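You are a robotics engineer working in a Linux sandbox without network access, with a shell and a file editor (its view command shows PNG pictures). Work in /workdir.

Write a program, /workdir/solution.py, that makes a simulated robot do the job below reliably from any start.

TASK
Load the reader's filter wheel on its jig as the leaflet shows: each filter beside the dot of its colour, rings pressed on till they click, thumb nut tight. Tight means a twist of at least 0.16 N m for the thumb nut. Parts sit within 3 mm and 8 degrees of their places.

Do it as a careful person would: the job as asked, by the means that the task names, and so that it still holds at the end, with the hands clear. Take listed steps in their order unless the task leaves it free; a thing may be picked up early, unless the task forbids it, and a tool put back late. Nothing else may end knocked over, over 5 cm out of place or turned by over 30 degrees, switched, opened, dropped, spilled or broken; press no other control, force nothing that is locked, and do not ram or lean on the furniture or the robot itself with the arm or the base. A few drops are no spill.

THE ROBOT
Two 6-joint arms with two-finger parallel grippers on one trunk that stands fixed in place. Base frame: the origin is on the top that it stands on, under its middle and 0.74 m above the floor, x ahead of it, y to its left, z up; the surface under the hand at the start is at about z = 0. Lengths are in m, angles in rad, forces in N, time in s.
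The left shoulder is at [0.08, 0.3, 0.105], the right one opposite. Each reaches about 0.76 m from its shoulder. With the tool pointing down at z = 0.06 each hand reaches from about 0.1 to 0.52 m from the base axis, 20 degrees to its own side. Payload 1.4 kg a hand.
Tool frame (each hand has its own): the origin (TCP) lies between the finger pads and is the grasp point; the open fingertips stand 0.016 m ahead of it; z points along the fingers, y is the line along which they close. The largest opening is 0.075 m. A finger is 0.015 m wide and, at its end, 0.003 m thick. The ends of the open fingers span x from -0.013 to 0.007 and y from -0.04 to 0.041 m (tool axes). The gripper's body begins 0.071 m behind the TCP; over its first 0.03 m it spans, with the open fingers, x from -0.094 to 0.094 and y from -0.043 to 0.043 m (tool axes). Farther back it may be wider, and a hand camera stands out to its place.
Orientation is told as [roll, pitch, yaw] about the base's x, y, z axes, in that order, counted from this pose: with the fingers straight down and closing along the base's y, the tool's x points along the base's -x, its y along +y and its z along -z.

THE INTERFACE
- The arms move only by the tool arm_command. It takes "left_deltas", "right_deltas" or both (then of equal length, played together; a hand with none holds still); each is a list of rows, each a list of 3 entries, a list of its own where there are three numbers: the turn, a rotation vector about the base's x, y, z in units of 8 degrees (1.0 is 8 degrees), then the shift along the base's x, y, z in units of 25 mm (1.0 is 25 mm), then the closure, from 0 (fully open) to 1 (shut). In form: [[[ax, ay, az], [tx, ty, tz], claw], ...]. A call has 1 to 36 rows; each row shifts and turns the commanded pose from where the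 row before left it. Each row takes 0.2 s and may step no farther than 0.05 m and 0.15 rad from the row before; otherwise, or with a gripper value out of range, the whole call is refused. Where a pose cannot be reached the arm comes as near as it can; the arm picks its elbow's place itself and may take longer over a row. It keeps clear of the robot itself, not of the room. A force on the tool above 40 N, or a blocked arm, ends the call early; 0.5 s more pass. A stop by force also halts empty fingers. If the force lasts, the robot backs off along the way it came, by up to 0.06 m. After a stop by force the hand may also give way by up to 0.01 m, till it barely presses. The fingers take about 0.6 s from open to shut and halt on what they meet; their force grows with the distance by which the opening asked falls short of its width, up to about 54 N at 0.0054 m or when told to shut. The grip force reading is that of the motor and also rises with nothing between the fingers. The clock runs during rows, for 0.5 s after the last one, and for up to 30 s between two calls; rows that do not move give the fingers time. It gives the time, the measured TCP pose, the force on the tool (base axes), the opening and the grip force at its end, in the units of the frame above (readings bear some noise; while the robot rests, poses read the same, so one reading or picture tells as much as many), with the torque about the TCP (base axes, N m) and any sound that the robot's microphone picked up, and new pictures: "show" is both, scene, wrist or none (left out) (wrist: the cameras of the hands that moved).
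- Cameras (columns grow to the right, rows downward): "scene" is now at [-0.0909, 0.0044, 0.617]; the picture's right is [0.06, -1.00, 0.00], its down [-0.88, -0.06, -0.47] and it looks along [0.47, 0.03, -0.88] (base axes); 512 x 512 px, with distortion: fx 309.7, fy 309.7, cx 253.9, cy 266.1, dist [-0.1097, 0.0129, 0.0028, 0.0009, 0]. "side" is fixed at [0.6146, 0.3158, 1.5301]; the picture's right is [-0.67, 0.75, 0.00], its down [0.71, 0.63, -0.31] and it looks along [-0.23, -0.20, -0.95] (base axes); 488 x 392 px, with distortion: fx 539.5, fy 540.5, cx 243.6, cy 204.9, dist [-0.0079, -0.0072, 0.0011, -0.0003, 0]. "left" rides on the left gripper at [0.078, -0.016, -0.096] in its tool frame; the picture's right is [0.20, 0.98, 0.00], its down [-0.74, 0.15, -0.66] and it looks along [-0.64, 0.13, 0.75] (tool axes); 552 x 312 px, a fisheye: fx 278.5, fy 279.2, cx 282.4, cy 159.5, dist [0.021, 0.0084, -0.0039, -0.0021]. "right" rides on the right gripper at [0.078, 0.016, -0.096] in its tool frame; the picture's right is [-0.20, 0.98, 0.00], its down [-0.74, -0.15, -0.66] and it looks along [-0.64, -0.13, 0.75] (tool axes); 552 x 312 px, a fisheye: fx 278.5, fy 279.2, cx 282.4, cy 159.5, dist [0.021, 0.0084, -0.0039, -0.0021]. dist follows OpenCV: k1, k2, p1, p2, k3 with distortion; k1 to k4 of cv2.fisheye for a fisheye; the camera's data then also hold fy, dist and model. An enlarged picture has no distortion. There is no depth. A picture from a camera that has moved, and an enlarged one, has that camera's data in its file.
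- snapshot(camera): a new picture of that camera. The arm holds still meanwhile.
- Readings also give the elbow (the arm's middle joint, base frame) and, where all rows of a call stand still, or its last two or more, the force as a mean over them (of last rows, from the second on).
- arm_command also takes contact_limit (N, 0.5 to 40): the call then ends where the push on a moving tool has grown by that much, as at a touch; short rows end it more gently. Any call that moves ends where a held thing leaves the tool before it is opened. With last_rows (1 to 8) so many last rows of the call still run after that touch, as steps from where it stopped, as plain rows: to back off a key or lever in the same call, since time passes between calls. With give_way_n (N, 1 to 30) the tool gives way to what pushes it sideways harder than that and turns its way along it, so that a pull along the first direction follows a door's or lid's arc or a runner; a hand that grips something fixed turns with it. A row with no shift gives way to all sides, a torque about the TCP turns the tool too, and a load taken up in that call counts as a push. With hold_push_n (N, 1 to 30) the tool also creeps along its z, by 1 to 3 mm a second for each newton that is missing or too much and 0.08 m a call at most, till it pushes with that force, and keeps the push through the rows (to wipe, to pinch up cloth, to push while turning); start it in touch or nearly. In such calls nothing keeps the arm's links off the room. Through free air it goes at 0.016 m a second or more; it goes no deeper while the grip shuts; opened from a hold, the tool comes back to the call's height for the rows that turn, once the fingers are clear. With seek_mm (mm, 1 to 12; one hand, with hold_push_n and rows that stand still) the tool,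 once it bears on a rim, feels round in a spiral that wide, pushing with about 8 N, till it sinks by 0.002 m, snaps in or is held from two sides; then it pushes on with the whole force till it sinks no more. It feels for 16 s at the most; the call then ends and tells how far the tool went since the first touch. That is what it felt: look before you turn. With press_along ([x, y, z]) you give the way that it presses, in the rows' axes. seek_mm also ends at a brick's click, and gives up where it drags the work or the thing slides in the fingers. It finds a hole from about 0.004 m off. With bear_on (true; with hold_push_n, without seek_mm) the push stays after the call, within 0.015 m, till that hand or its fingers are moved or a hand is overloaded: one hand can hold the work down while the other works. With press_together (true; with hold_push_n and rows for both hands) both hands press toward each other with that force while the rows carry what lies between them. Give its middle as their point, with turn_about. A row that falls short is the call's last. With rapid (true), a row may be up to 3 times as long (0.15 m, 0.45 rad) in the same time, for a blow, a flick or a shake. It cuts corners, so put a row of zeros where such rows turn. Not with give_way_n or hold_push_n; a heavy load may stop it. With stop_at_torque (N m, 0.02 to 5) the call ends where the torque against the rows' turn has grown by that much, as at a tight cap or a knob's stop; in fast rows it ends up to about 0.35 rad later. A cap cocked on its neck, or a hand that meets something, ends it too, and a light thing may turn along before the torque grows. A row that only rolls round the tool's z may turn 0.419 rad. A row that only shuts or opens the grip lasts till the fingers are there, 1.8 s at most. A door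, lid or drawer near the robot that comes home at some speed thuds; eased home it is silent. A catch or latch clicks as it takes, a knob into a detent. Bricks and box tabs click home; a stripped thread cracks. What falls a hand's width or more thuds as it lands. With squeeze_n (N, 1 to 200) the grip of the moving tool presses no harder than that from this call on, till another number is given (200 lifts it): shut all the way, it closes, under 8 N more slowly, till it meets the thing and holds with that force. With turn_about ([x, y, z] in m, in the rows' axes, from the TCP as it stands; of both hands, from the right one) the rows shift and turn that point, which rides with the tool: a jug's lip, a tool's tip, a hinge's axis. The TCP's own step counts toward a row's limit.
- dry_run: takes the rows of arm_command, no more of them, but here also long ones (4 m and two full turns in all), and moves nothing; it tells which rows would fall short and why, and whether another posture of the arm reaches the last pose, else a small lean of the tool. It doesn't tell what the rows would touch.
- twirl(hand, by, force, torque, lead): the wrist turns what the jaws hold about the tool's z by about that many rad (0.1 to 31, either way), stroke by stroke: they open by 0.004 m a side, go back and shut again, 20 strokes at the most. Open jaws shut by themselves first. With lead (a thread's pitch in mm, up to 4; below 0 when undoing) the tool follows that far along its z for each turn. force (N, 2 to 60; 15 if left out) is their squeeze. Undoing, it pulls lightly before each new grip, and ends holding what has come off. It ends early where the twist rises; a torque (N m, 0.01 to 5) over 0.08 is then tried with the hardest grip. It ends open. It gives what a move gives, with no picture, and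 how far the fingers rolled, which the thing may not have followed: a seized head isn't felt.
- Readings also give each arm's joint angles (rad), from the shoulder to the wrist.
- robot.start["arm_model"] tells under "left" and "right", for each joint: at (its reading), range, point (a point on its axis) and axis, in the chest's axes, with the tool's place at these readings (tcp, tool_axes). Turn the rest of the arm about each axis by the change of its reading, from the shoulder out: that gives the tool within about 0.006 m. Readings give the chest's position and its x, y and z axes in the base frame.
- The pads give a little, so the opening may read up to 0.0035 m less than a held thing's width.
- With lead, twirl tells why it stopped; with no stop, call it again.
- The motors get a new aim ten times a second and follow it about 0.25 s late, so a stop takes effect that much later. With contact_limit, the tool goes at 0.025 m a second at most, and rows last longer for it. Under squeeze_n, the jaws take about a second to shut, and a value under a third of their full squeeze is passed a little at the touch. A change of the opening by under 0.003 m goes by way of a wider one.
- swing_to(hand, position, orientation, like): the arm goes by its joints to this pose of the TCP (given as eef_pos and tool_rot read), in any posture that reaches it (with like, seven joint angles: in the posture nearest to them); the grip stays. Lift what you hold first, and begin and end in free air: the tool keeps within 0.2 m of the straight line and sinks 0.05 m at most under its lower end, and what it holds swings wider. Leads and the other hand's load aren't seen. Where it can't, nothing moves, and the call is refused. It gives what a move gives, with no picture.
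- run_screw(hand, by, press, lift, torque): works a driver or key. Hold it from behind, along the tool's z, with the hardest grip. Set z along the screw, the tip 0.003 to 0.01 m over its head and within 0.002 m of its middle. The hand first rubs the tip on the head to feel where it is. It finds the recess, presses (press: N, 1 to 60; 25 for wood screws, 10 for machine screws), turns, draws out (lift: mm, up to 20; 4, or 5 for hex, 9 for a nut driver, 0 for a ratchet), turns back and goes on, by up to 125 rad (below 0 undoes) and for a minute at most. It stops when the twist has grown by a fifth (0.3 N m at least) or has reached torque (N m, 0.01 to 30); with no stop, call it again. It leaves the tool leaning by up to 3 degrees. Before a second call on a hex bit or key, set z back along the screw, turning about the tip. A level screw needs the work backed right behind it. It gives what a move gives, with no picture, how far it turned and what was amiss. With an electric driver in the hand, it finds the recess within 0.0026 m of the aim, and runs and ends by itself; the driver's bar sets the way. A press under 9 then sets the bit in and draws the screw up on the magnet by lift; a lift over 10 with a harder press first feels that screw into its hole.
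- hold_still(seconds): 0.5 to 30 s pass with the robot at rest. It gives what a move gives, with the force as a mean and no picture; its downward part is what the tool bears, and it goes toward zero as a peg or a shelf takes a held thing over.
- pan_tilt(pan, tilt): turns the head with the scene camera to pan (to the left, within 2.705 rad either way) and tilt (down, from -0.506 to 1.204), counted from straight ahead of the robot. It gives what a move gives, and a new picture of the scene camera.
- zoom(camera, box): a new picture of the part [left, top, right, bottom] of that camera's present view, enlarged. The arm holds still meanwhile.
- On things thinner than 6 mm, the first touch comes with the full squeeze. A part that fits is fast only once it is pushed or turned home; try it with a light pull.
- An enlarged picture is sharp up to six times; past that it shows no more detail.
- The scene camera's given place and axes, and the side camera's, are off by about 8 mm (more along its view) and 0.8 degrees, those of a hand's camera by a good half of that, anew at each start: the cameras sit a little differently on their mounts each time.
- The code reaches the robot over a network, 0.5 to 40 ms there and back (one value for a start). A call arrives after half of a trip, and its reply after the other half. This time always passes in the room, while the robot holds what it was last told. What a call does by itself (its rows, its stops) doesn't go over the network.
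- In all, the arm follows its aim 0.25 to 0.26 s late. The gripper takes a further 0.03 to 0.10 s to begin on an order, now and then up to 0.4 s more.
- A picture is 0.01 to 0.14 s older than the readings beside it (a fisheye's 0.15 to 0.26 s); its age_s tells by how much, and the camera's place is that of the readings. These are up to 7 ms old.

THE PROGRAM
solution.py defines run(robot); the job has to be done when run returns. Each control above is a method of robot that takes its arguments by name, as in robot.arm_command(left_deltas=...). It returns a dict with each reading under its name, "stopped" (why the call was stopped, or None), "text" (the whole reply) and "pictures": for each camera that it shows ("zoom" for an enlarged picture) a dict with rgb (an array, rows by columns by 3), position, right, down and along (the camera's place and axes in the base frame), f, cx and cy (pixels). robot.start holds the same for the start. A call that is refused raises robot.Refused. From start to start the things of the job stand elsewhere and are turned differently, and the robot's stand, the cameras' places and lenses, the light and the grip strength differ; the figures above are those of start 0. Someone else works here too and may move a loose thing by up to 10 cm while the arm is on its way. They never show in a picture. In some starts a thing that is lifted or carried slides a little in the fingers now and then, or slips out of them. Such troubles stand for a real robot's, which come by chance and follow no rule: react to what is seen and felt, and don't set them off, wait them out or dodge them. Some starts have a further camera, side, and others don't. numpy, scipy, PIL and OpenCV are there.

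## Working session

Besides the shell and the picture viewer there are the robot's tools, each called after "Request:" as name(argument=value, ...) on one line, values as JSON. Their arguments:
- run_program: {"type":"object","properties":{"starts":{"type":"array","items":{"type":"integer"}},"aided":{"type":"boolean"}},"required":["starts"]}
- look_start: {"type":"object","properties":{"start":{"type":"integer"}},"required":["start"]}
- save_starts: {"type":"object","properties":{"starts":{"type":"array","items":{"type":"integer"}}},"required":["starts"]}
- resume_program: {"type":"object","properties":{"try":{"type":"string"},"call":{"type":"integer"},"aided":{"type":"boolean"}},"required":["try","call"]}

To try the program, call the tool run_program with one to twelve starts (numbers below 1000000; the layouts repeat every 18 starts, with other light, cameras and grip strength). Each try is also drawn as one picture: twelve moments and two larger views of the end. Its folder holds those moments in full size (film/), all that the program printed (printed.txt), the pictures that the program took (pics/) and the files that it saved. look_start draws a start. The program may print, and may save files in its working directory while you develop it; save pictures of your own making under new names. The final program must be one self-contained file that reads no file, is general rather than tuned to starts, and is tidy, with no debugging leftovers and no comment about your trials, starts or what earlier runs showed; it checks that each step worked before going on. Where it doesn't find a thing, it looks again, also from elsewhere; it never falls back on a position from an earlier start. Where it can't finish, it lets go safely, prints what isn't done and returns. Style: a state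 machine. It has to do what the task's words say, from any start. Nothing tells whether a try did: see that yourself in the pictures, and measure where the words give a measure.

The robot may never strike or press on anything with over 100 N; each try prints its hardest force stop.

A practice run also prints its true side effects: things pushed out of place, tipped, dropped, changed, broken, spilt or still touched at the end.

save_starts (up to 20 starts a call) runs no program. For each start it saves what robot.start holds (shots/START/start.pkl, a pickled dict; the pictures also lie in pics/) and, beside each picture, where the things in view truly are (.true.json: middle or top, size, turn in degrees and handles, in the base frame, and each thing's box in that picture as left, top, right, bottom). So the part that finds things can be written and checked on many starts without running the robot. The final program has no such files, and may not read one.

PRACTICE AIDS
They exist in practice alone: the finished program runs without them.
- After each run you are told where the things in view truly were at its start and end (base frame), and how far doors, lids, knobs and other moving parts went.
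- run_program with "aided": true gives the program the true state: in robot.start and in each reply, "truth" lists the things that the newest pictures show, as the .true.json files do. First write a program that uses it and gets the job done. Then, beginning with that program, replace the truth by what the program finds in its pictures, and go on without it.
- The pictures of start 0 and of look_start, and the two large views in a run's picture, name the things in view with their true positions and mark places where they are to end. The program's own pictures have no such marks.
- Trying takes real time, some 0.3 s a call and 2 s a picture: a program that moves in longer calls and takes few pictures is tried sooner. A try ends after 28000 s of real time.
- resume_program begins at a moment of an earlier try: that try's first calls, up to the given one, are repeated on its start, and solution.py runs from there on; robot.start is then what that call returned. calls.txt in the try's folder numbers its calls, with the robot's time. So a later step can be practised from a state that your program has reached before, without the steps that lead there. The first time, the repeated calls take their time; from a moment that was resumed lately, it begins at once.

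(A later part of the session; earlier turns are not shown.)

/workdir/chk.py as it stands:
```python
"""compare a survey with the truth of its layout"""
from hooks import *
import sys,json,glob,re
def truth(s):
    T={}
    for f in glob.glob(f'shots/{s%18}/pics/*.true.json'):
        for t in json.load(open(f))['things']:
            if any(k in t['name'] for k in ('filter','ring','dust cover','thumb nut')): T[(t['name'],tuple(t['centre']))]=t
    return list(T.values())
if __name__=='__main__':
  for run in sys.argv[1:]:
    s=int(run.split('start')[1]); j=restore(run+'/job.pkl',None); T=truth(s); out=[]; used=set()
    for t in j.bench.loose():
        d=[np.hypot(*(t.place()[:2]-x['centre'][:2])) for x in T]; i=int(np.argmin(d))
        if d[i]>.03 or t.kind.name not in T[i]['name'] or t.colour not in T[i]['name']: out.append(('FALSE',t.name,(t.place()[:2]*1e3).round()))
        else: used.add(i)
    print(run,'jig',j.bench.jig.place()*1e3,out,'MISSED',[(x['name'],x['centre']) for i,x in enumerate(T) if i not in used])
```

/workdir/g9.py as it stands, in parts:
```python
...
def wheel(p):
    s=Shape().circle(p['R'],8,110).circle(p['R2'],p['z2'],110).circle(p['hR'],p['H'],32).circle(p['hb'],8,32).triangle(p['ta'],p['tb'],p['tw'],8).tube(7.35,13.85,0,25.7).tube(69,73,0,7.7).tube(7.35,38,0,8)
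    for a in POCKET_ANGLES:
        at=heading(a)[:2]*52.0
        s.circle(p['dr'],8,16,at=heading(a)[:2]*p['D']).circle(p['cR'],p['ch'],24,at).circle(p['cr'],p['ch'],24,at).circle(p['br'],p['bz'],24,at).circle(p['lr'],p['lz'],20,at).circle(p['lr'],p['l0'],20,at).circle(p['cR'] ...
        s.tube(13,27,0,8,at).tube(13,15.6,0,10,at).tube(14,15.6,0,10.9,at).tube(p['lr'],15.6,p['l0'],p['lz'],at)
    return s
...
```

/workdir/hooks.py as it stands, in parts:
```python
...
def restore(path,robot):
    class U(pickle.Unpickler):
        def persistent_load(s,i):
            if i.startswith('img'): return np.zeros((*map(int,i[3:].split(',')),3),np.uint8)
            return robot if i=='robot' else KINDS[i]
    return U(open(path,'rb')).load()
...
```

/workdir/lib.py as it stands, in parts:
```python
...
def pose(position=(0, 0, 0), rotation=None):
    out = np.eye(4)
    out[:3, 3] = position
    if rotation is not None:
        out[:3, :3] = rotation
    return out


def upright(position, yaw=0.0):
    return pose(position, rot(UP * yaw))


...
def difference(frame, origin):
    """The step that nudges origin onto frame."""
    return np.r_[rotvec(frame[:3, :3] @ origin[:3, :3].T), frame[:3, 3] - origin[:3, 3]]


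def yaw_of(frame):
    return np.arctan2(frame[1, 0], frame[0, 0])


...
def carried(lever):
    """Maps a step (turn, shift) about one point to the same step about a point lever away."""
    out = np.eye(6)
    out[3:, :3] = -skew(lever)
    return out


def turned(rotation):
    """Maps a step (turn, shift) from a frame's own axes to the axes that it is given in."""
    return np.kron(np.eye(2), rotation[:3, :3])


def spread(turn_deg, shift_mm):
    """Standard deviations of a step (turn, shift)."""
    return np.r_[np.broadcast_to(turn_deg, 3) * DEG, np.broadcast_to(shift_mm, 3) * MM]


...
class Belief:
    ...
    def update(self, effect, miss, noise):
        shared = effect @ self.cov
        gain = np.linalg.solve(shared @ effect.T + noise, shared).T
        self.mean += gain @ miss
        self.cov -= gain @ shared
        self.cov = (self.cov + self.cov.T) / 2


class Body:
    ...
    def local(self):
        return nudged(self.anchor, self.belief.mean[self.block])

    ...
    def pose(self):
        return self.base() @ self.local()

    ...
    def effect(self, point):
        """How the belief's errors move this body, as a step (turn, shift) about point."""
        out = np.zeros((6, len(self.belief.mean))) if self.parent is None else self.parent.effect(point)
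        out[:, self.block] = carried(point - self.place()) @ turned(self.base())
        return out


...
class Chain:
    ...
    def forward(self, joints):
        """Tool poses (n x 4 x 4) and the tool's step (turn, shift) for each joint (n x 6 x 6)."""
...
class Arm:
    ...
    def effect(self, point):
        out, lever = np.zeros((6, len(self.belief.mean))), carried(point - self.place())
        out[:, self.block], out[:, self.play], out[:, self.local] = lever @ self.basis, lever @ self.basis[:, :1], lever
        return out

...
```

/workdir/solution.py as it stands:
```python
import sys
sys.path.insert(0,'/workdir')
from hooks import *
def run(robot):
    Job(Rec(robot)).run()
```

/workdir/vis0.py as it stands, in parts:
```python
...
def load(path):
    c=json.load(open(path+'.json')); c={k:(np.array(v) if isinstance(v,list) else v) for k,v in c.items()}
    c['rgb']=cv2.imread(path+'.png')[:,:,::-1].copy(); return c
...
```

```bash
cd /workdir && cat > fitm.py <<'E'
"""compare arm error models on logged measurements"""
from chk import *
np.set_printoptions(precision=1)
def jigtruth(s):
    return {10:(.3365,-.13),17:(.3368,-.13)}.get(s%18,(.3865,.02))
def data(run):
    s=int(run.split('start')[1]); j=restore(run+'/job.pkl',None); M=pickle.load(open(run+'/meas.pkl','rb')); T=truth(s); out={}
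    for arm in j.bench.arms:
        rows=[]; mount=arm.camera.local()
        for m in M:
            if m['side']!=arm.side or 'nut' in m['name'] and not m['loose']: continue
            seen=m['reading']@mount@m['rel']; p=m['at'][:3,3]
            if m['name']=='wheel' and not m['loose']: goal=upright((*jigtruth(s),.0143),yaw_of(j.wheel.pose())); yawok=True
            elif m['name']=='jig': goal=upright((*jigtruth(s),0),np.pi); yawok=True
            elif m['loose']:
                c=[t for t in T if m['name'] in t['name'] and (m['name']!='wheel' or 'filter wheel'==t['name'])]
                t=min(c,key=lambda t:np.hypot(*(p[:2]-t['centre'][:2])))
                if np.hypot(*(p[:2]-t['centre'][:2]))>.012: continue
                goal=upright((*t['centre'][:2],0),yaw_of(seen)); yawok=False
            else: continue
            miss=difference(goal,seen); L=carried(seen[:3,3]-m['reading'][:3,3])
            noise=m['noise']+PICTURE_NOISE+np.diag(spread((.6,.6,50),.6)**2 if not yawok else spread(.1,.3)**2)+L@np.diag(spread(.25,.7)**2)@L.T
            W=np.linalg.inv(np.linalg.cholesky(noise))
            if m['name']=='wheel' and not m['loose']: W=W*.5
            rows.append((m['joints'],m['reading'],L,miss,W))
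        if len(rows)>25: out[run[-7:]+arm.side[0]]=(arm,rows)
    return out
def parts(arm,joints,reading):
    B=arm.chain.forward(joints[None]); frames,effect=B; frame=frames[0]; e=effect[0]
    lever=frame[:3,:3]@(-0.044,0,-0.13); load=-(e[5]+e[0]*lever[1]-e[1]*lever[0])/.3
    foot=carried(frame[:3,3]-arm.chain.foot); eo=e.copy(); eo[3:]=0
    return dict(j=e,sag=(e*load)[:,1:5],foot=foot[:,[0,1,3,4,5]],tool=turned(frame),jo=eo,sago=(eo*load)[:,1:5],w=np.eye(6))
D_=DEG
MODELS={'A now':dict(j=[1.8*D_]*6,sag=[1.2*D_]*4,foot=[.3*D_]*2+[4*MM]*3),
 'A2':dict(j=np.r_[.4,.8,.8,3,1.5,2.5]*D_,sag=[.8*D_]*4,foot=[.5*D_]*2+[12*MM,4*MM,3*MM]),
 'B tool':dict(j=[.4*D_]*6,sag=[.7*D_]*4,foot=[.2*D_]*2+[2*MM]*3,tool=spread(2.5,3)),
 'C jo':dict(j=[.4*D_]*6,sag=[.7*D_]*4,foot=[.2*D_]*2+[2*MM]*3,jo=np.r_[1,1,1,3,1.5,2.5]*D_),
 'D w':dict(j=[.4*D_]*6,sag=[.7*D_]*4,foot=[.2*D_]*2+[2*MM]*3,w=spread(2.5,3)),
 'E all':dict(j=[.5*D_]*6,sag=[.7*D_]*4,foot=[.2*D_]*2+[2*MM]*3,tool=spread(2.5,3),jo=np.r_[1,1,1,2.5,1.5,2.5]*D_)}
def fit(arm,rows,model):
    sg=np.concatenate([model[k] for k in model]); A=[];b=[]
    for joints,reading,L,miss,W in rows:
        P=parts(arm,joints,reading); A.append(W@L@np.hstack([P[k] for k in model])*sg); b.append(W@miss)
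    A=np.vstack(A); b=np.concatenate(b); w=np.ones(len(b))
    for _ in range(5):
        H=A.T@(A*w[:,None])+np.eye(len(sg)); x=np.linalg.solve(H,A.T@(w*b)); r=b-A@x; w=1/(1+(r/3)**2)
    return (9*np.log1p((r/3)**2)).sum()+x@x+np.linalg.slogdet(H)[1],x*sg,r
if __name__=='__main__':
    D={}
    for run in sys.argv[1:]: D.update(data(run))
    print(list(D),[len(v[1]) for v in D.values()])
    for name,model in MODELS.items():
        F=[fit(*v,model) for v in D.values()]; print(name,np.array([f[0] for f in F]),'sum %.0f'%sum(f[0] for f in F))
        if name[0] in 'BCE':
            for f in F:
                i=0; o=[]
                for k,v in model.items(): o.append(k+str(f[1][i:i+len(v)]/np.where(np.array(v)*0+(k in('foot','tool','w'))*(np.arange(len(v))>=len(v)-3)>0,MM,DEG))); i+=len(v)
                print('    ',*o)
E
python3 fitm.py runs/030_start{10,17,3,4}
```

```text
['start10r', 'start17r', '_start3l', '_start3r', '_start4r'] [147, 152, 74, 89, 42]
A now [427.2 373.8 231.4 173.1 167.6] sum 1373
A2 [376.9 362.6 233.3 167.7 165.4] sum 1306
B tool [679.7 438.4 258.  183.4 170.2] sum 1730
     j[-0.2  0.1  0.8  4.   0.7 -0.1] sag[0.4 1.  0.3 0.1] foot[-0.2 -1.  24.6  3.7 -2.7] tool[-0.2  0.  -2.   0.3 -1.5 -4.8]
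     j[-0.1 -0.6  0.3  2.   0.3  0.1] sag[ 0.6  0.6  1.4 -0.1] foot[ 0.1 -0.6 12.7 -0.9 -2.5] tool[ 0.3  0.1  2.3  1.1  1.7 -3.4]
     j[ 0.5 -0.3  0.1  0.1  2.2  0.1] sag[0.3 0.1 0.2 0.2] foot[ 0.  -0.6  1.1 -0.9 -1.4] tool[-0.  -0.  -1.5  0.8 -2.  -1.5]
     j[ 0.2 -0.1 -0.4 -0.6  0.8  0. ] sag[ 0.4  0.   0.1 -0. ] foot[-0.3 -0.6 -4.3  0.6 -2.6] tool[ 0.1 -0.3  1.2  0.6  0.6 -2.8]
     j[-0.5 -0.1 -0.1 -0.3 -0.5  0.1] sag[ 0.5  0.1  0.5 -0. ] foot[-0.1 -0.6 -2.3 -1.6 -2. ] tool[-0.5 -0.5  1.7  0.5  2.3 -2.8]
C jo [705.1 449.  243.5 171.2 186.1] sum 1755
     j[-0.1 -0.   0.4  4.2  1.1 -1.2] sag[0.4 1.4 1.4 0.3] foot[-0.2 -1.1 24.6  3.6  1.2] jo[-0.1 -0.  -0.  -0.  -0.6 -0.9]
     j[-0.1 -1.   0.   2.2 -0.3  0.6] sag[ 0.8  1.1  2.2 -0.1] foot[ 0.1 -0.6 12.7 -0.9  0.4] jo[ 0.1 -0.  -0.  -0.   0.8  1.7]
     j[ 0.1 -0.4  0.   0.2  0.7  1.1] sag[0.4 0.3 0.6 0.6] foot[-0.  -0.5  1.2 -0.2  0.6] jo[ 1.  -0.  -0.  -0.3  1.9  1. ]
     j[ 0.1  0.1 -0.6 -0.1  0.6  0.2] sag[0.3 0.  0.7 0.4] foot[-0.3 -0.5 -4.1  0.8 -0. ] jo[ 0.1 -0.1 -0.1 -0.7  0.3  1.1]
     j[-0.5 -0.3 -0.3 -0.2 -0.8  1. ] sag[0.6 0.5 1.6 0.1] foot[-0.  -0.6 -2.5 -1.4  0.6] jo[ 0.8 -0.1 -0.1 -0.6 -0.1  1.6]
D w [600.  448.6 261.2 170.7 196. ] sum 1676
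E all [648.7 435.6 236.1 182.9 173. ] sum 1676
     j[-0.1  0.2  0.6  4.6  0.9 -0.1] sag[0.4 0.7 0.6 0.1] foot[-0.2 -1.  24.7  3.7 -3.9] tool[-0.2 -0.  -1.1  0.2 -1.4 -4.4] jo[-0.2 -0.  -0.  -0.1 -0.3 -1.1]
     j[-0.1 -0.8  0.3  2.   0.   0.1] sag[ 0.7  0.6  1.4 -0.1] foot[ 0.1 -0.6 12.7 -1.  -3.1] tool[ 0.1 -0.1  1.2  1.3  1.3 -3.3] jo[0.2 0.  0.  0.3 0.4 1.2]
     j[ 0.2 -0.4  0.1  0.   1.1  0.1] sag[0.4 0.1 0.2 0.2] foot[-0.  -0.4  1.2 -0.3 -0.9] tool[ 0.2  0.  -0.7  0.5 -1.7 -1.7] jo[ 0.3 -0.  -0.  -0.1  1.5  0.7]
     j[ 0.1  0.3 -0.5 -0.2  0.7  0. ] sag[0.2 0.1 0.2 0.1] foot[-0.3 -0.5 -4.1  0.7 -1.4] tool[ 0.   0.1  0.7 -0.1  0.4 -2.2] jo[ 0.2 -0.1 -0.1 -0.7  0.2  0.7]
     j[-0.5  0.  -0.1 -0.1 -0.2  0.1] sag[ 0.4  0.1  0.6 -0. ] foot[-0.1 -0.6 -2.2 -1.3 -1.7] tool[ 0.  -0.   1.2  0.   2.8 -2.7] jo[ 0.7 -0.1 -0.1 -0.5 -0.7  1.2]
```

```bash
cd /workdir && ls && wc -l src/* && cat build.py && cat dev.py && cat hooks.py
```

```text
__pycache__
build.py
c3.py
chk.py
cl.py
cl2.py
clutter.png
dev.py
ed.py
ex.py
fitm.py
g10.py
g9.py
hooks.py
kin.py
lg.py
lib.py
mont.py
old
pics
pl.py
raw.py
replay.py
runs
shots
solution.py
src
st.py
start0
tmp
vis0.py
  112 src/a_geom.py
  179 src/b_shapes.py
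  252 src/c_vision.py
   73 src/d_belief.py
  231 src/e_arm.py
  266 src/f_bench.py
  162 src/g_plan.py
  475 src/h_job.py
 1750 total
import sys,glob
parts=[open(f).read().strip('\n') for f in sorted(glob.glob('/workdir/src/*.py'))]
src='\n\n\n'.join(parts)+'\n'
open('/workdir/lib.py','w').write(src)
if len(sys.argv)>1 and sys.argv[1]=='final': open('/workdir/solution.py','w').write(src)
import sys
sys.path.insert(0,'/workdir')
from hooks import *
def run(robot):
    job=Job(Rec(robot))
    try: job.run()
    finally: save(job,'job.pkl'); pickle.dump(MEAS,open('meas.pkl','wb'))
"""development only: logging, overlays, replay"""
import pickle, numpy as np, cv2, os, time
import lib
from lib import *
np.set_printoptions(suppress=True,linewidth=220,precision=2)
LOG=open('log.txt','a') if os.path.basename(os.getcwd())!='workdir' else None
def log(*a):
    print(*a,file=LOG,flush=True)
class Rec:
    def __init__(s,robot):
        s.r=robot; s.start=robot.start; s.Refused=robot.Refused; s.n=0; s.f=open('calls.pkl','wb'); s.dump('start',{},robot.start)
    def dump(s,n,k,r):
        r=dict(r); r['pictures']={c:{**p,'rgb':cv2.imencode('.png',p['rgb'],[cv2.IMWRITE_PNG_COMPRESSION,1])[1]} for c,p in r.get('pictures',{}).items()}
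        pickle.dump((n,k,r),s.f); s.f.flush()
    def __getattr__(s,n):
        if n.startswith('__'): raise AttributeError(n)
        f=getattr(s.r,n)
        def g(**k):
            r=f(**k); s.n+=1; s.dump(n,k,r); Rec.count=s.n
            return r
        return g
    def __reduce__(s): return (int,())
Rec.count=0
def calls(run):
    out=[]; f=open(run+'/calls.pkl','rb')
    while True:
        try: n,k,r=pickle.load(f)
        except EOFError: return out
        out.append((n,k,r))
def decode(r):
    r=dict(r); r['pictures']={c:{**p,'rgb':cv2.imdecode(p['rgb'],1)} for c,p in r['pictures'].items()}; return r
class Done(Exception): pass
class Replay:
    class Refused(Exception): pass
    def __init__(s,run): s.c=calls(run); s.start=decode(s.c[0][2]); s.n=0
    def __getattr__(s,n):
        if n.startswith('__'): raise AttributeError(n)
        def g(**k):
            s.n+=1; Rec.count=s.n
            if s.n>=len(s.c) or s.c[s.n][0]!=n: raise Done(f'call {s.n} {n}')
            return decode(s.c[s.n][2])
        return g
    def __reduce__(s): return (int,())
OUT='ov'; DRAW=True; _last=[None,None,None]
def overlay(view,m,frame,tag):
    if not DRAW: return
    os.makedirs(OUT,exist_ok=True)
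    if _last[0] is not view: _last[:]=view,np.clip(view.image[:,:,::-1]*1.25,0,255).astype(np.uint8).copy(),0
    im=_last[1]; px,n,_=m.outline(frame)
    if len(px):
        o,c=view.edges_across(px,n,2)
        for (u,v),g in zip(px,(abs(o)<1)&(c>2.5)): cv2.circle(im,(int(u*16),int(v*16)),14,(0,255,0) if g else (0,0,255),-1,cv2.LINE_AA,4)
    _last[2]+=1; cv2.putText(im,tag,(4,16*_last[2]),0,.5,(0,255,255),1,cv2.LINE_AA)
    cv2.imwrite(f'{OUT}/{Rec.count:04d}.jpg',im,[cv2.IMWRITE_JPEG_QUALITY,92])
NAMES={id(k.shape):k.name for k in (JIG,WHEEL,FILTER,RING,COVER,NUT)}
_best=Matcher.best
def best(s):
    m=_best(s); nm=NAMES.get(id(s.shape),'fingers')
    if m is None: log(f'  [{Rec.count}] match {nm} none'); return m
    d=difference(m.pose,s.guess)
    log(f'  [{Rec.count}] match {nm} share {m.share:.2f} n {m.count} at',m.pose[:3,3]*1e3,'d',d[:3]/DEG,d[3:]*1e3,'rest',m.rest[3:]*1e3)
    overlay(s.view,s,m.pose,f'{Rec.count} {nm} {m.share:.2f}')
    return m
Matcher.best=best
KINDS={k.name:k for k in (JIG,WHEEL,FILTER,RING,COVER,NUT)}
def save(obj,path):
    class P(pickle.Pickler):
        def persistent_id(s,o):
            if isinstance(o,Kind): return o.name
            if isinstance(o,(Rec,Replay)): return 'robot'
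            if isinstance(o,np.ndarray) and o.dtype==np.uint8 and o.ndim==3: return 'img%d,%d'%o.shape[:2]
    P(open(path,'wb')).dump(obj)
def restore(path,robot):
    class U(pickle.Unpickler):
        def persistent_load(s,i):
            if i.startswith('img'): return np.zeros((*map(int,i[3:].split(',')),3),np.uint8)
            return robot if i=='robot' else KINDS[i]
    return U(open(path,'rb')).load()
_send=Arm.send
def send(s,rows,**k):
    r=_send(s,rows,**k)
    extra={a:b for a,b in r.items() if 'joints allow' not in a and not a.startswith(('left_','right_')) and a not in ('time_s','text','pictures','stopped','chest position','chest axes','head pan, tilt','truth')}
    log(f'[{Rec.count}] t={r["time_s"]} {s.side} rows {len(rows)}',k,'at',s.place()*1e3,'yaw %.0f lean %.1f'%(hand_yaw(s.pose())/DEG,180-lean_of(s.pose())/DEG),'open %.1f'%(s.opening*1e3),'F',s.force,'M',r[s.side+'_ft_torque'],r['stopped'] or '',extra or '')
    return r
Arm.send=send
import lib as _lib
SAVE_STATES=('choose',)
def _wrap(name):
    f=getattr(Job,name)
    def g(s):
        if name in SAVE_STATES and not isinstance(s.robot,Replay): save(s,f'ck{Rec.count}.pkl')
        t0=time.process_time(); log(f'=== [{Rec.count}] {name.upper()}',s.step.name if s.step and name not in('choose','search') else '')
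        r=f(s)
        if name=='choose' and r is State.APPROACH:
            p=s.plan; log('PLAN',s.step.name,'<-',s.part.name,s.part.place()*1e3,p.arm.side,'cost %.2f tilt %.0f pick %.0f put %.0f'%(p.cost,p.tilt/DEG,p.pick_yaw/DEG,p.put_yaw/DEG),'' if p.halt is None else ('HALT',p.halt[:3,3]*1e3,yaw_of(p.halt)/DEG),'cpu %.1f'%(time.process_time()-t0))
        if name in('survey','search'):
            for t in s.bench.things:
                if t.parent is None: log('FOUND',t.name,t.place()*1e3,round(yaw_of(t.pose())/DEG,1))
            if name=='survey' and s.bench.clutter: cv2.imwrite('clutter.png',((s.bench.clutter.distances<0)*255).astype(np.uint8))
        if name=='read_dots': log('DOTS',[x.colour for x in s.steps if x.kind is FILTER])
        if name in('align','insert','release','start_nut','turn_nut'): log('  OFFSET',s.offset()*1e3)
        log('   ->',r.name)
        return r
    setattr(Job,name,g)
for _s in State:
    if _s is not State.END: _wrap(_s.name.lower())
_inspect=Job.inspect
def inspect(s):
    r=_inspect(s); log('  OFF',r,s.offset()*1e3,'lean %.1f'%(lean_of(s.part.pose())/DEG),'held',s.part.local()[:3,3]*1e3); return r
Job.inspect=inspect
def resume(robot,run,n,state='CHOOSE'):
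    robot=Rec(robot); robot.n=Rec.count=n; job=restore(f'/workdir/runs/{run}/ck{n}.pkl',robot); job.run(State[state]); return job
MEAS=[]
_learn=Bench.learn
def learn(s,body,view,match,slack,only_news=False):
    arm=view.camera.parent
    if isinstance(body,Thing) and isinstance(arm,Arm) and not isinstance(body.parent,Arm):
        MEAS.append(dict(n=Rec.count,side=arm.side,joints=arm.joints,reading=arm.reading,name=body.name,loose=body.parent is None,rel=inv(view.pose)@nudged(match.pose,match.rest),
                    noise=match.noise.copy(),at=match.pose,mount=view.camera.local(),opening=arm.opening))
    return _learn(s,body,view,match,slack,only_news)
Bench.learn=learn
```

```bash
cd /workdir && cat src/a_geom.py src/b_shapes.py src/d_belief.py
```

```text
from dataclasses import dataclass
from enum import Enum, auto
from itertools import product

import cv2
import numpy as np
from scipy.spatial.transform import Rotation

MM = 1e-3
DEG = np.pi / 180
UP = np.array([0.0, 0.0, 1.0])
TOOL_DOWN = np.diag([-1.0, 1.0, -1.0])


# ---------------------------------------------------------------- poses (4 x 4 matrices)

def rot(vector):
    return cv2.Rodrigues(np.asarray(vector, float).reshape(3, 1))[0]


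def rotvec(matrix):
    return Rotation.from_matrix(matrix[:3, :3]).as_rotvec()


def pose(position=(0, 0, 0), rotation=None):
    out = np.eye(4)
    out[:3, 3] = position
    if rotation is not None:
        out[:3, :3] = rotation
    return out


def upright(position, yaw=0.0):
    return pose(position, rot(UP * yaw))


def inv(frame):
    return pose(-frame[:3, :3].T @ frame[:3, 3], frame[:3, :3].T)


def apply(frame, points):
    return np.asarray(points, float) @ frame[:3, :3].T + frame[:3, 3]


def nudged(frame, step):
    """The frame turned by step[:3] about its own origin and shifted by step[3:]."""
    return pose(frame[:3, 3] + step[3:], rot(step[:3]) @ frame[:3, :3])


def difference(frame, origin):
    """The step that nudges origin onto frame."""
    return np.r_[rotvec(frame[:3, :3] @ origin[:3, :3].T), frame[:3, 3] - origin[:3, 3]]


def yaw_of(frame):
    return np.arctan2(frame[1, 0], frame[0, 0])


def lean_of(frame):
    return np.arccos(np.clip(frame[2, 2], -1, 1))


def wrap(angle):
    return (angle + np.pi) % (2 * np.pi) - np.pi


def heading(angle):
    return np.array([np.cos(angle), np.sin(angle), 0.0])


def norm(vector):
    return float(np.linalg.norm(vector))


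def tool_rotation(yaw, tilt):
    """Fingers down and closing level, then leaning by tilt so that they point along yaw."""
    return rot(UP * yaw) @ rot([0, -tilt, 0]) @ TOOL_DOWN


def skew(vector):
    x, y, z = vector
    return np.array([[0, -z, y], [z, 0, -x], [-y, x, 0]])


def carried(lever):
    """Maps a step (turn, shift) about one point to the same step about a point lever away."""
    out = np.eye(6)
    out[3:, :3] = -skew(lever)
    return out


def turned(rotation):
    """Maps a step (turn, shift) from a frame's own axes to the axes that it is given in."""
    return np.kron(np.eye(2), rotation[:3, :3])


def spread(turn_deg, shift_mm):
    """Standard deviations of a step (turn, shift)."""
    return np.r_[np.broadcast_to(turn_deg, 3) * DEG, np.broadcast_to(shift_mm, 3) * MM]


def raised(frame, height):
    return pose(frame[:3, 3] + UP * height, frame[:3, :3])


def backed(tool, height):
    """The tool drawn back along its fingers till it has risen by height."""
    return tool @ pose(UP * height / min(tool[2, 2], -0.7))


def spread_over(frames, points):
    return np.einsum("nij,kj->nki", frames[:, :3, :3], points) + frames[:, None, :3, 3]
# ---------------------------------------------------------------- what the things look like

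class Shape:
    """Edges to look for and tubes that hide them, in a thing's own frame. Sizes are given in mm."""

    def __init__(self):
        self.points, self.tangents = np.zeros((0, 3)), np.zeros((0, 3))
        self.walls, self.tubes = [], []

    def _add(self, points, tangents):
        self.points = np.vstack([self.points, points * MM])
        self.tangents = np.vstack([self.tangents, tangents])
        return self

    def circle(self, radius, z, count, at=(0, 0)):
        angle = (np.arange(count) + 0.5) * 2 * np.pi / count
        cos, sin = np.cos(angle), np.sin(angle)
        return self._add(np.c_[at[0] + radius * cos, at[1] + radius * sin, z + 0 * cos], np.c_[-sin, cos, 0 * cos])

    def line(self, start, end, count):
        way = np.subtract(end, start)
        return self._add(start + np.linspace(0.12, 0.88, count)[:, None] * way, np.tile(way / norm(way), (count, 1)))

    def triangle(self, tip, base, half_width, z):
        corners = [(tip, 0, z), (base, half_width, z), (base, -half_width, z)]
        for index in range(3):
            self.line(corners[index], corners[index - 1], 7)
        return self

    def wall(self, radius, low, high):
        """A round wall about the axis, of which the two side lines are seen."""
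        self.walls.append((radius * MM, np.linspace(low, high, 10)[1:-1] * MM))
        return self

    def tube(self, inner, outer, low, high, at=(0, 0)):
        self.tubes.append(np.array([*at, inner, outer, low, high]) * MM)
        return self

    def hides(self, points, eye, margin=-0.2 * MM):
        """Which of the points the tubes, grown by margin, hide from the eye."""
        rays, hidden = eye - points, np.zeros(len(points), bool)
        for x, y, inner, outer, low, high in self.tubes:
            ends = (np.array([[low - margin], [high + margin]]) - points[:, 2]) / rays[:, 2]
            first, last = np.maximum(ends.min(0), 0), np.minimum(ends.max(0), 1)
            start, flat = points[:, :2] - (x, y), rays[:, :2]
            middle = np.clip(-(start * flat).sum(1) / (flat * flat).sum(1), first, last)
            near, one, two = (np.linalg.norm(start + t[:, None] * flat, axis=1) for t in (middle, first, last))
            hidden |= (last > first) & (near < outer + margin) & (np.maximum(one, two) > inner - margin * (inner > 0))
        return hidden

    def outline(self, eye):
        """The edge points that the eye sees, and the edges' directions there."""
        points, tangents = [self.points], [self.tangents]
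        for radius, heights in self.walls:
            opening = np.arccos(min(radius / np.hypot(eye[0], eye[1]), 1))
            for side in (-1, 1):
                points.append(radius * heading(np.arctan2(eye[1], eye[0]) + side * opening) + heights[:, None] * UP)
                tangents.append(np.tile(UP, (len(heights), 1)))
        points, tangents = np.vstack(points), np.vstack(tangents)
        seen = ~self.hides(points, eye)
        return points[seen], tangents[seen]


POCKET_ANGLES = (30 + 60 * np.arange(6)) * DEG
POCKET_RADIUS = 52 * MM
DOT_RADIUS = 26.5 * MM


def jig_shape():
    shape = Shape().circle(64, 14, 110).triangle(68.8, 79.6, 6.4, 8).wall(4, 40, 62).circle(2.9, 64.2, 12)
    corners = [(80, 90, 7.3), (80, -90, 7.3), (-80, -90, 7.3), (-80, 90, 7.3)]
    for index, (x, y, _) in enumerate(corners):
        shape.line(corners[index], corners[index - 1], 30)
        shape.circle(1.7, 10.4, 8, at=(68.8 * np.sign(x), 78.4 * np.sign(y)))
    return shape.tube(0, 64, 0, 14).tube(0, 7, 0, 37).tube(0, 4, 0, 63)


def wheel_shape():
    shape = Shape().circle(72.3, 8, 110).circle(72.3, 0, 110).circle(14, 25.6, 32).circle(7.35, 25.6, 16)
    shape.triangle(71.1, 60, 6.1, 8).tube(7.35, 14, 0, 25.6).tube(69, 72.3, 0, 8).tube(7.35, 38, 0, 8)
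    for angle in POCKET_ANGLES:
        at = heading(angle)[:2] * POCKET_RADIUS / MM
        shape.circle(5.2, 8, 16, at=heading(angle)[:2] * DOT_RADIUS / MM)
        shape.circle(15.55, 10.85, 24, at).circle(13.8, 10.85, 24, at).circle(9.9, 0.2, 20, at)
        shape.tube(13.8, 27, 0, 8, at).tube(13.8, 15.55, 0, 10.85, at).tube(9.9, 15.55, 0.2, 3, at)
    return shape


def filter_shape():
    shape = Shape().circle(12.4, 16.7, 64).circle(12.5, 0.8, 64).circle(9.5, 17, 48)
    return shape.wall(12.5, 1, 16.6).tube(0, 12.4, 0.8, 16.7)


def ring_shape():
    shape = Shape().circle(19.5, 15, 80).circle(19.5, 0.5, 80).circle(10.5, 15, 56)
    return shape.wall(19.5, 0.5, 15).tube(10.5, 19.5, 12.5, 15).tube(16, 19.5, 0.5, 15)


def cover_shape():
    shape = Shape().circle(71, 3.3, 120).circle(14, 16.9, 48).circle(4.25, 17, 20).circle(14, 3.3, 48)
    return shape.wall(14, 3.3, 17).tube(4.25, 14, 0, 16.9)


def nut_shape():
    shape = Shape().circle(14.8, 22.6, 64).circle(14.8, 10.8, 64).circle(10.5, 0.4, 40)
    return shape.wall(14.8, 10.8, 22.6).tube(0, 14.8, 10.8, 22.6).tube(0, 10.5, 0.4, 11)


def fingers_shape(opening):
    """The outline of the two fingers as the hand's camera sees it."""
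    shape = Shape()
    edges = [((5.5, 3.1, 14.5), (5.3, 7.2, -8), 16), ((-9.2, 0, 13.3), (-30, 0, -14.4), 20),
             ((5.5, 0.8, 16), (5.5, 2.4, 16), 4), ((3.5, 0, 16), (-2.5, 0, 16), 5)]
    for side in (-1, 1):
        for start, end, count in edges:
            shape.line(*[np.array([x, side * (opening / MM / 2 + y), z]) for x, y, z in (start, end)], count)
    return shape


# A finger's sections from the tip back, in mm: z, lowest x, highest x, thickness.
FINGER_SECTIONS = [(16, -7.5, 5.5, 3), (-12, -28.5, 6, 8.5), (-35, -50, 7, 22), (-56, -88, 8, 35)]


def finger_pieces(opening):
    """The corners of the convex pieces that the fingers are made of, in the tool frame."""
    return [np.array([(x * MM, side * (opening / 2 + y * MM), z * MM)
                      for z, low, high, thickness in pair for x in (low, high) for y in (0, thickness)])
            for side in (-1, 1) for pair in zip(FINGER_SECTIONS, FINGER_SECTIONS[1:])]


def hand_points(opening, side):
    """Points on the fingers, the gripper's body, the wrist and the camera on its stalk, in the tool frame."""
    sections, points = np.array(FINGER_SECTIONS)[::-1], []
    for z in (16, 11, 5, -3, -12, -22, -33, -44, -56):
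        low, high, thickness = (np.interp(z, sections[:, 0], sections[:, column]) for column in (1, 2, 3))
        points += [(x, sign * (opening / MM / 2 + y), z) for x in np.linspace(low, high, int((high - low) / 7) + 2)
                   for y in (0, thickness) for sign in (-1, 1)]
    points += [(x, y, z) for x in np.linspace(-94, 6, 6) for y in np.linspace(-43, 43, 5) for z in (-71, -100)]
    points += [(-44, 0, z) + 34 * heading(angle * DEG) for angle in range(0, 360, 45) for z in (-140, -180)]
    camera = np.array([88, -18 if side == "left" else 18, -108])
    points += [camera + 19 * np.array(way) / norm(way) for way in product((-1, 0, 1), repeat=3) if any(way)]
    return np.vstack([points, np.linspace((-10, 0, -125), camera, 6)]) * MM


@dataclass(frozen=True, eq=False)
class Kind:
    name: str
    shape: Shape
    bulk: tuple                 # (radius, height) of the upright cylinders that it fills, the widest first
    face: tuple                 # (height, radius) of the circles by which it is spotted
    bite: float = 0.0           # how far down from its top the fingertips reach
    mark: tuple = None          # the triangle that gives its direction: x, z, +1 if light or -1 if dark, places it might have
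    least_share: float = 0.45   # of its outline that has to show for it to count as seen

    @property
    def radius(self):
        return self.bulk[0][0]

    @property
    def height(self):
        return self.bulk[-1][1]

    @property
    def width(self):
        """Across the place where the fingers take it."""
        return 2 * self.bulk[-1][0]


JIG = Kind("jig", jig_shape(), ((0.064, 0.0143), (0.007, 0.037), (0.004, 0.064)), ((0.0143, 0.064),),
           mark=(0.076, 0.008, -1, 2))
WHEEL = Kind("wheel", wheel_shape(), ((0.073, 0.0105), (0.014, 0.026)), ((0.006, 0.073),), 0.012, (0.064, 0.008, 1, 6))
FILTER = Kind("filter", filter_shape(), ((0.0125, 0.017),), ((0.017, 0.01245), (0.017, 0.0091)), 0.0075)
RING = Kind("ring", ring_shape(), ((0.0195, 0.015),), ((0.015, 0.01945), (0.015, 0.01025)), 0.010)
COVER = Kind("cover", cover_shape(), ((0.071, 0.003), (0.014, 0.017)), ((0.002, 0.0705), (0.017, 0.0139)), 0.011)
NUT = Kind("nut", nut_shape(), ((0.015, 0.024),), ((0.023, 0.0146),), 0.012, least_share=0.36)
PARTS = (WHEEL, COVER, FILTER, RING, NUT)

HUES = {"red": 4, "orange": 26, "yellow": 47, "green": 137, "blue": 216, "purple": 264}
BRASS_HUE, TURQUOISE_HUE = 42, 187
# ---------------------------------------------------------------- the estimate of where everything is

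class Belief:
    """One Gaussian over the errors of the arms, the cameras and the things (a Kalman filter)."""

    def __init__(self):
        self.mean, self.cov = np.zeros(0), np.zeros((0, 0))

    def add(self, sigma):
        block = slice(len(self.mean), len(self.mean) + len(sigma))
        self.mean, self.cov = np.pad(self.mean, (0, len(sigma))), np.pad(self.cov, (0, len(sigma)))
        self.fade(block, 0, sigma)
        return block

    def fade(self, block, kept, sigma):
        """Keeps only the share kept of what is known of the block; the rest is as unsure as sigma."""
        self.mean[block] *= kept
        self.cov[block] *= kept
        self.cov[:, block] *= kept
        self.widen(block, sigma * np.sqrt(1 - kept ** 2))

    def widen(self, block, sigma):
        self.cov[block, block] += np.diag(sigma ** 2)

    def surprise(self, effect, miss, noise):
        return miss @ np.linalg.solve(effect @ self.cov @ effect.T + noise, miss)

    def update(self, effect, miss, noise):
        shared = effect @ self.cov
        gain = np.linalg.solve(shared @ effect.T + noise, shared).T
        self.mean += gain @ miss
        self.cov -= gain @ shared
        self.cov = (self.cov + self.cov.T) / 2


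class Body:
    """Something with an uncertain pose on its parent: a camera, a part, the jig."""

    def __init__(self, belief, parent, anchor, sigma):
        self.belief, self.parent, self.anchor = belief, parent, anchor
        self.block = belief.add(sigma)

    def attach(self, parent, anchor, sigma):
        self.parent, self.anchor = parent, anchor
        self.belief.fade(self.block, 0, sigma)

    def local(self):
        return nudged(self.anchor, self.belief.mean[self.block])

    def base(self):
        return np.eye(4) if self.parent is None else self.parent.pose()

    def pose(self):
        return self.base() @ self.local()

    def place(self):
        return self.pose()[:3, 3]

    def effect(self, point):
        """How the belief's errors move this body, as a step (turn, shift) about point."""
        out = np.zeros((6, len(self.belief.mean))) if self.parent is None else self.parent.effect(point)
        out[:, self.block] = carried(point - self.place()) @ turned(self.base())
        return out


class Thing(Body):
    def __init__(self, belief, kind, colour, anchor, sigma):
        super().__init__(belief, None, anchor, sigma)
        self.kind, self.colour = kind, colour

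    @property
    def name(self):
        return f"{self.colour} {self.kind.name}".strip()
```

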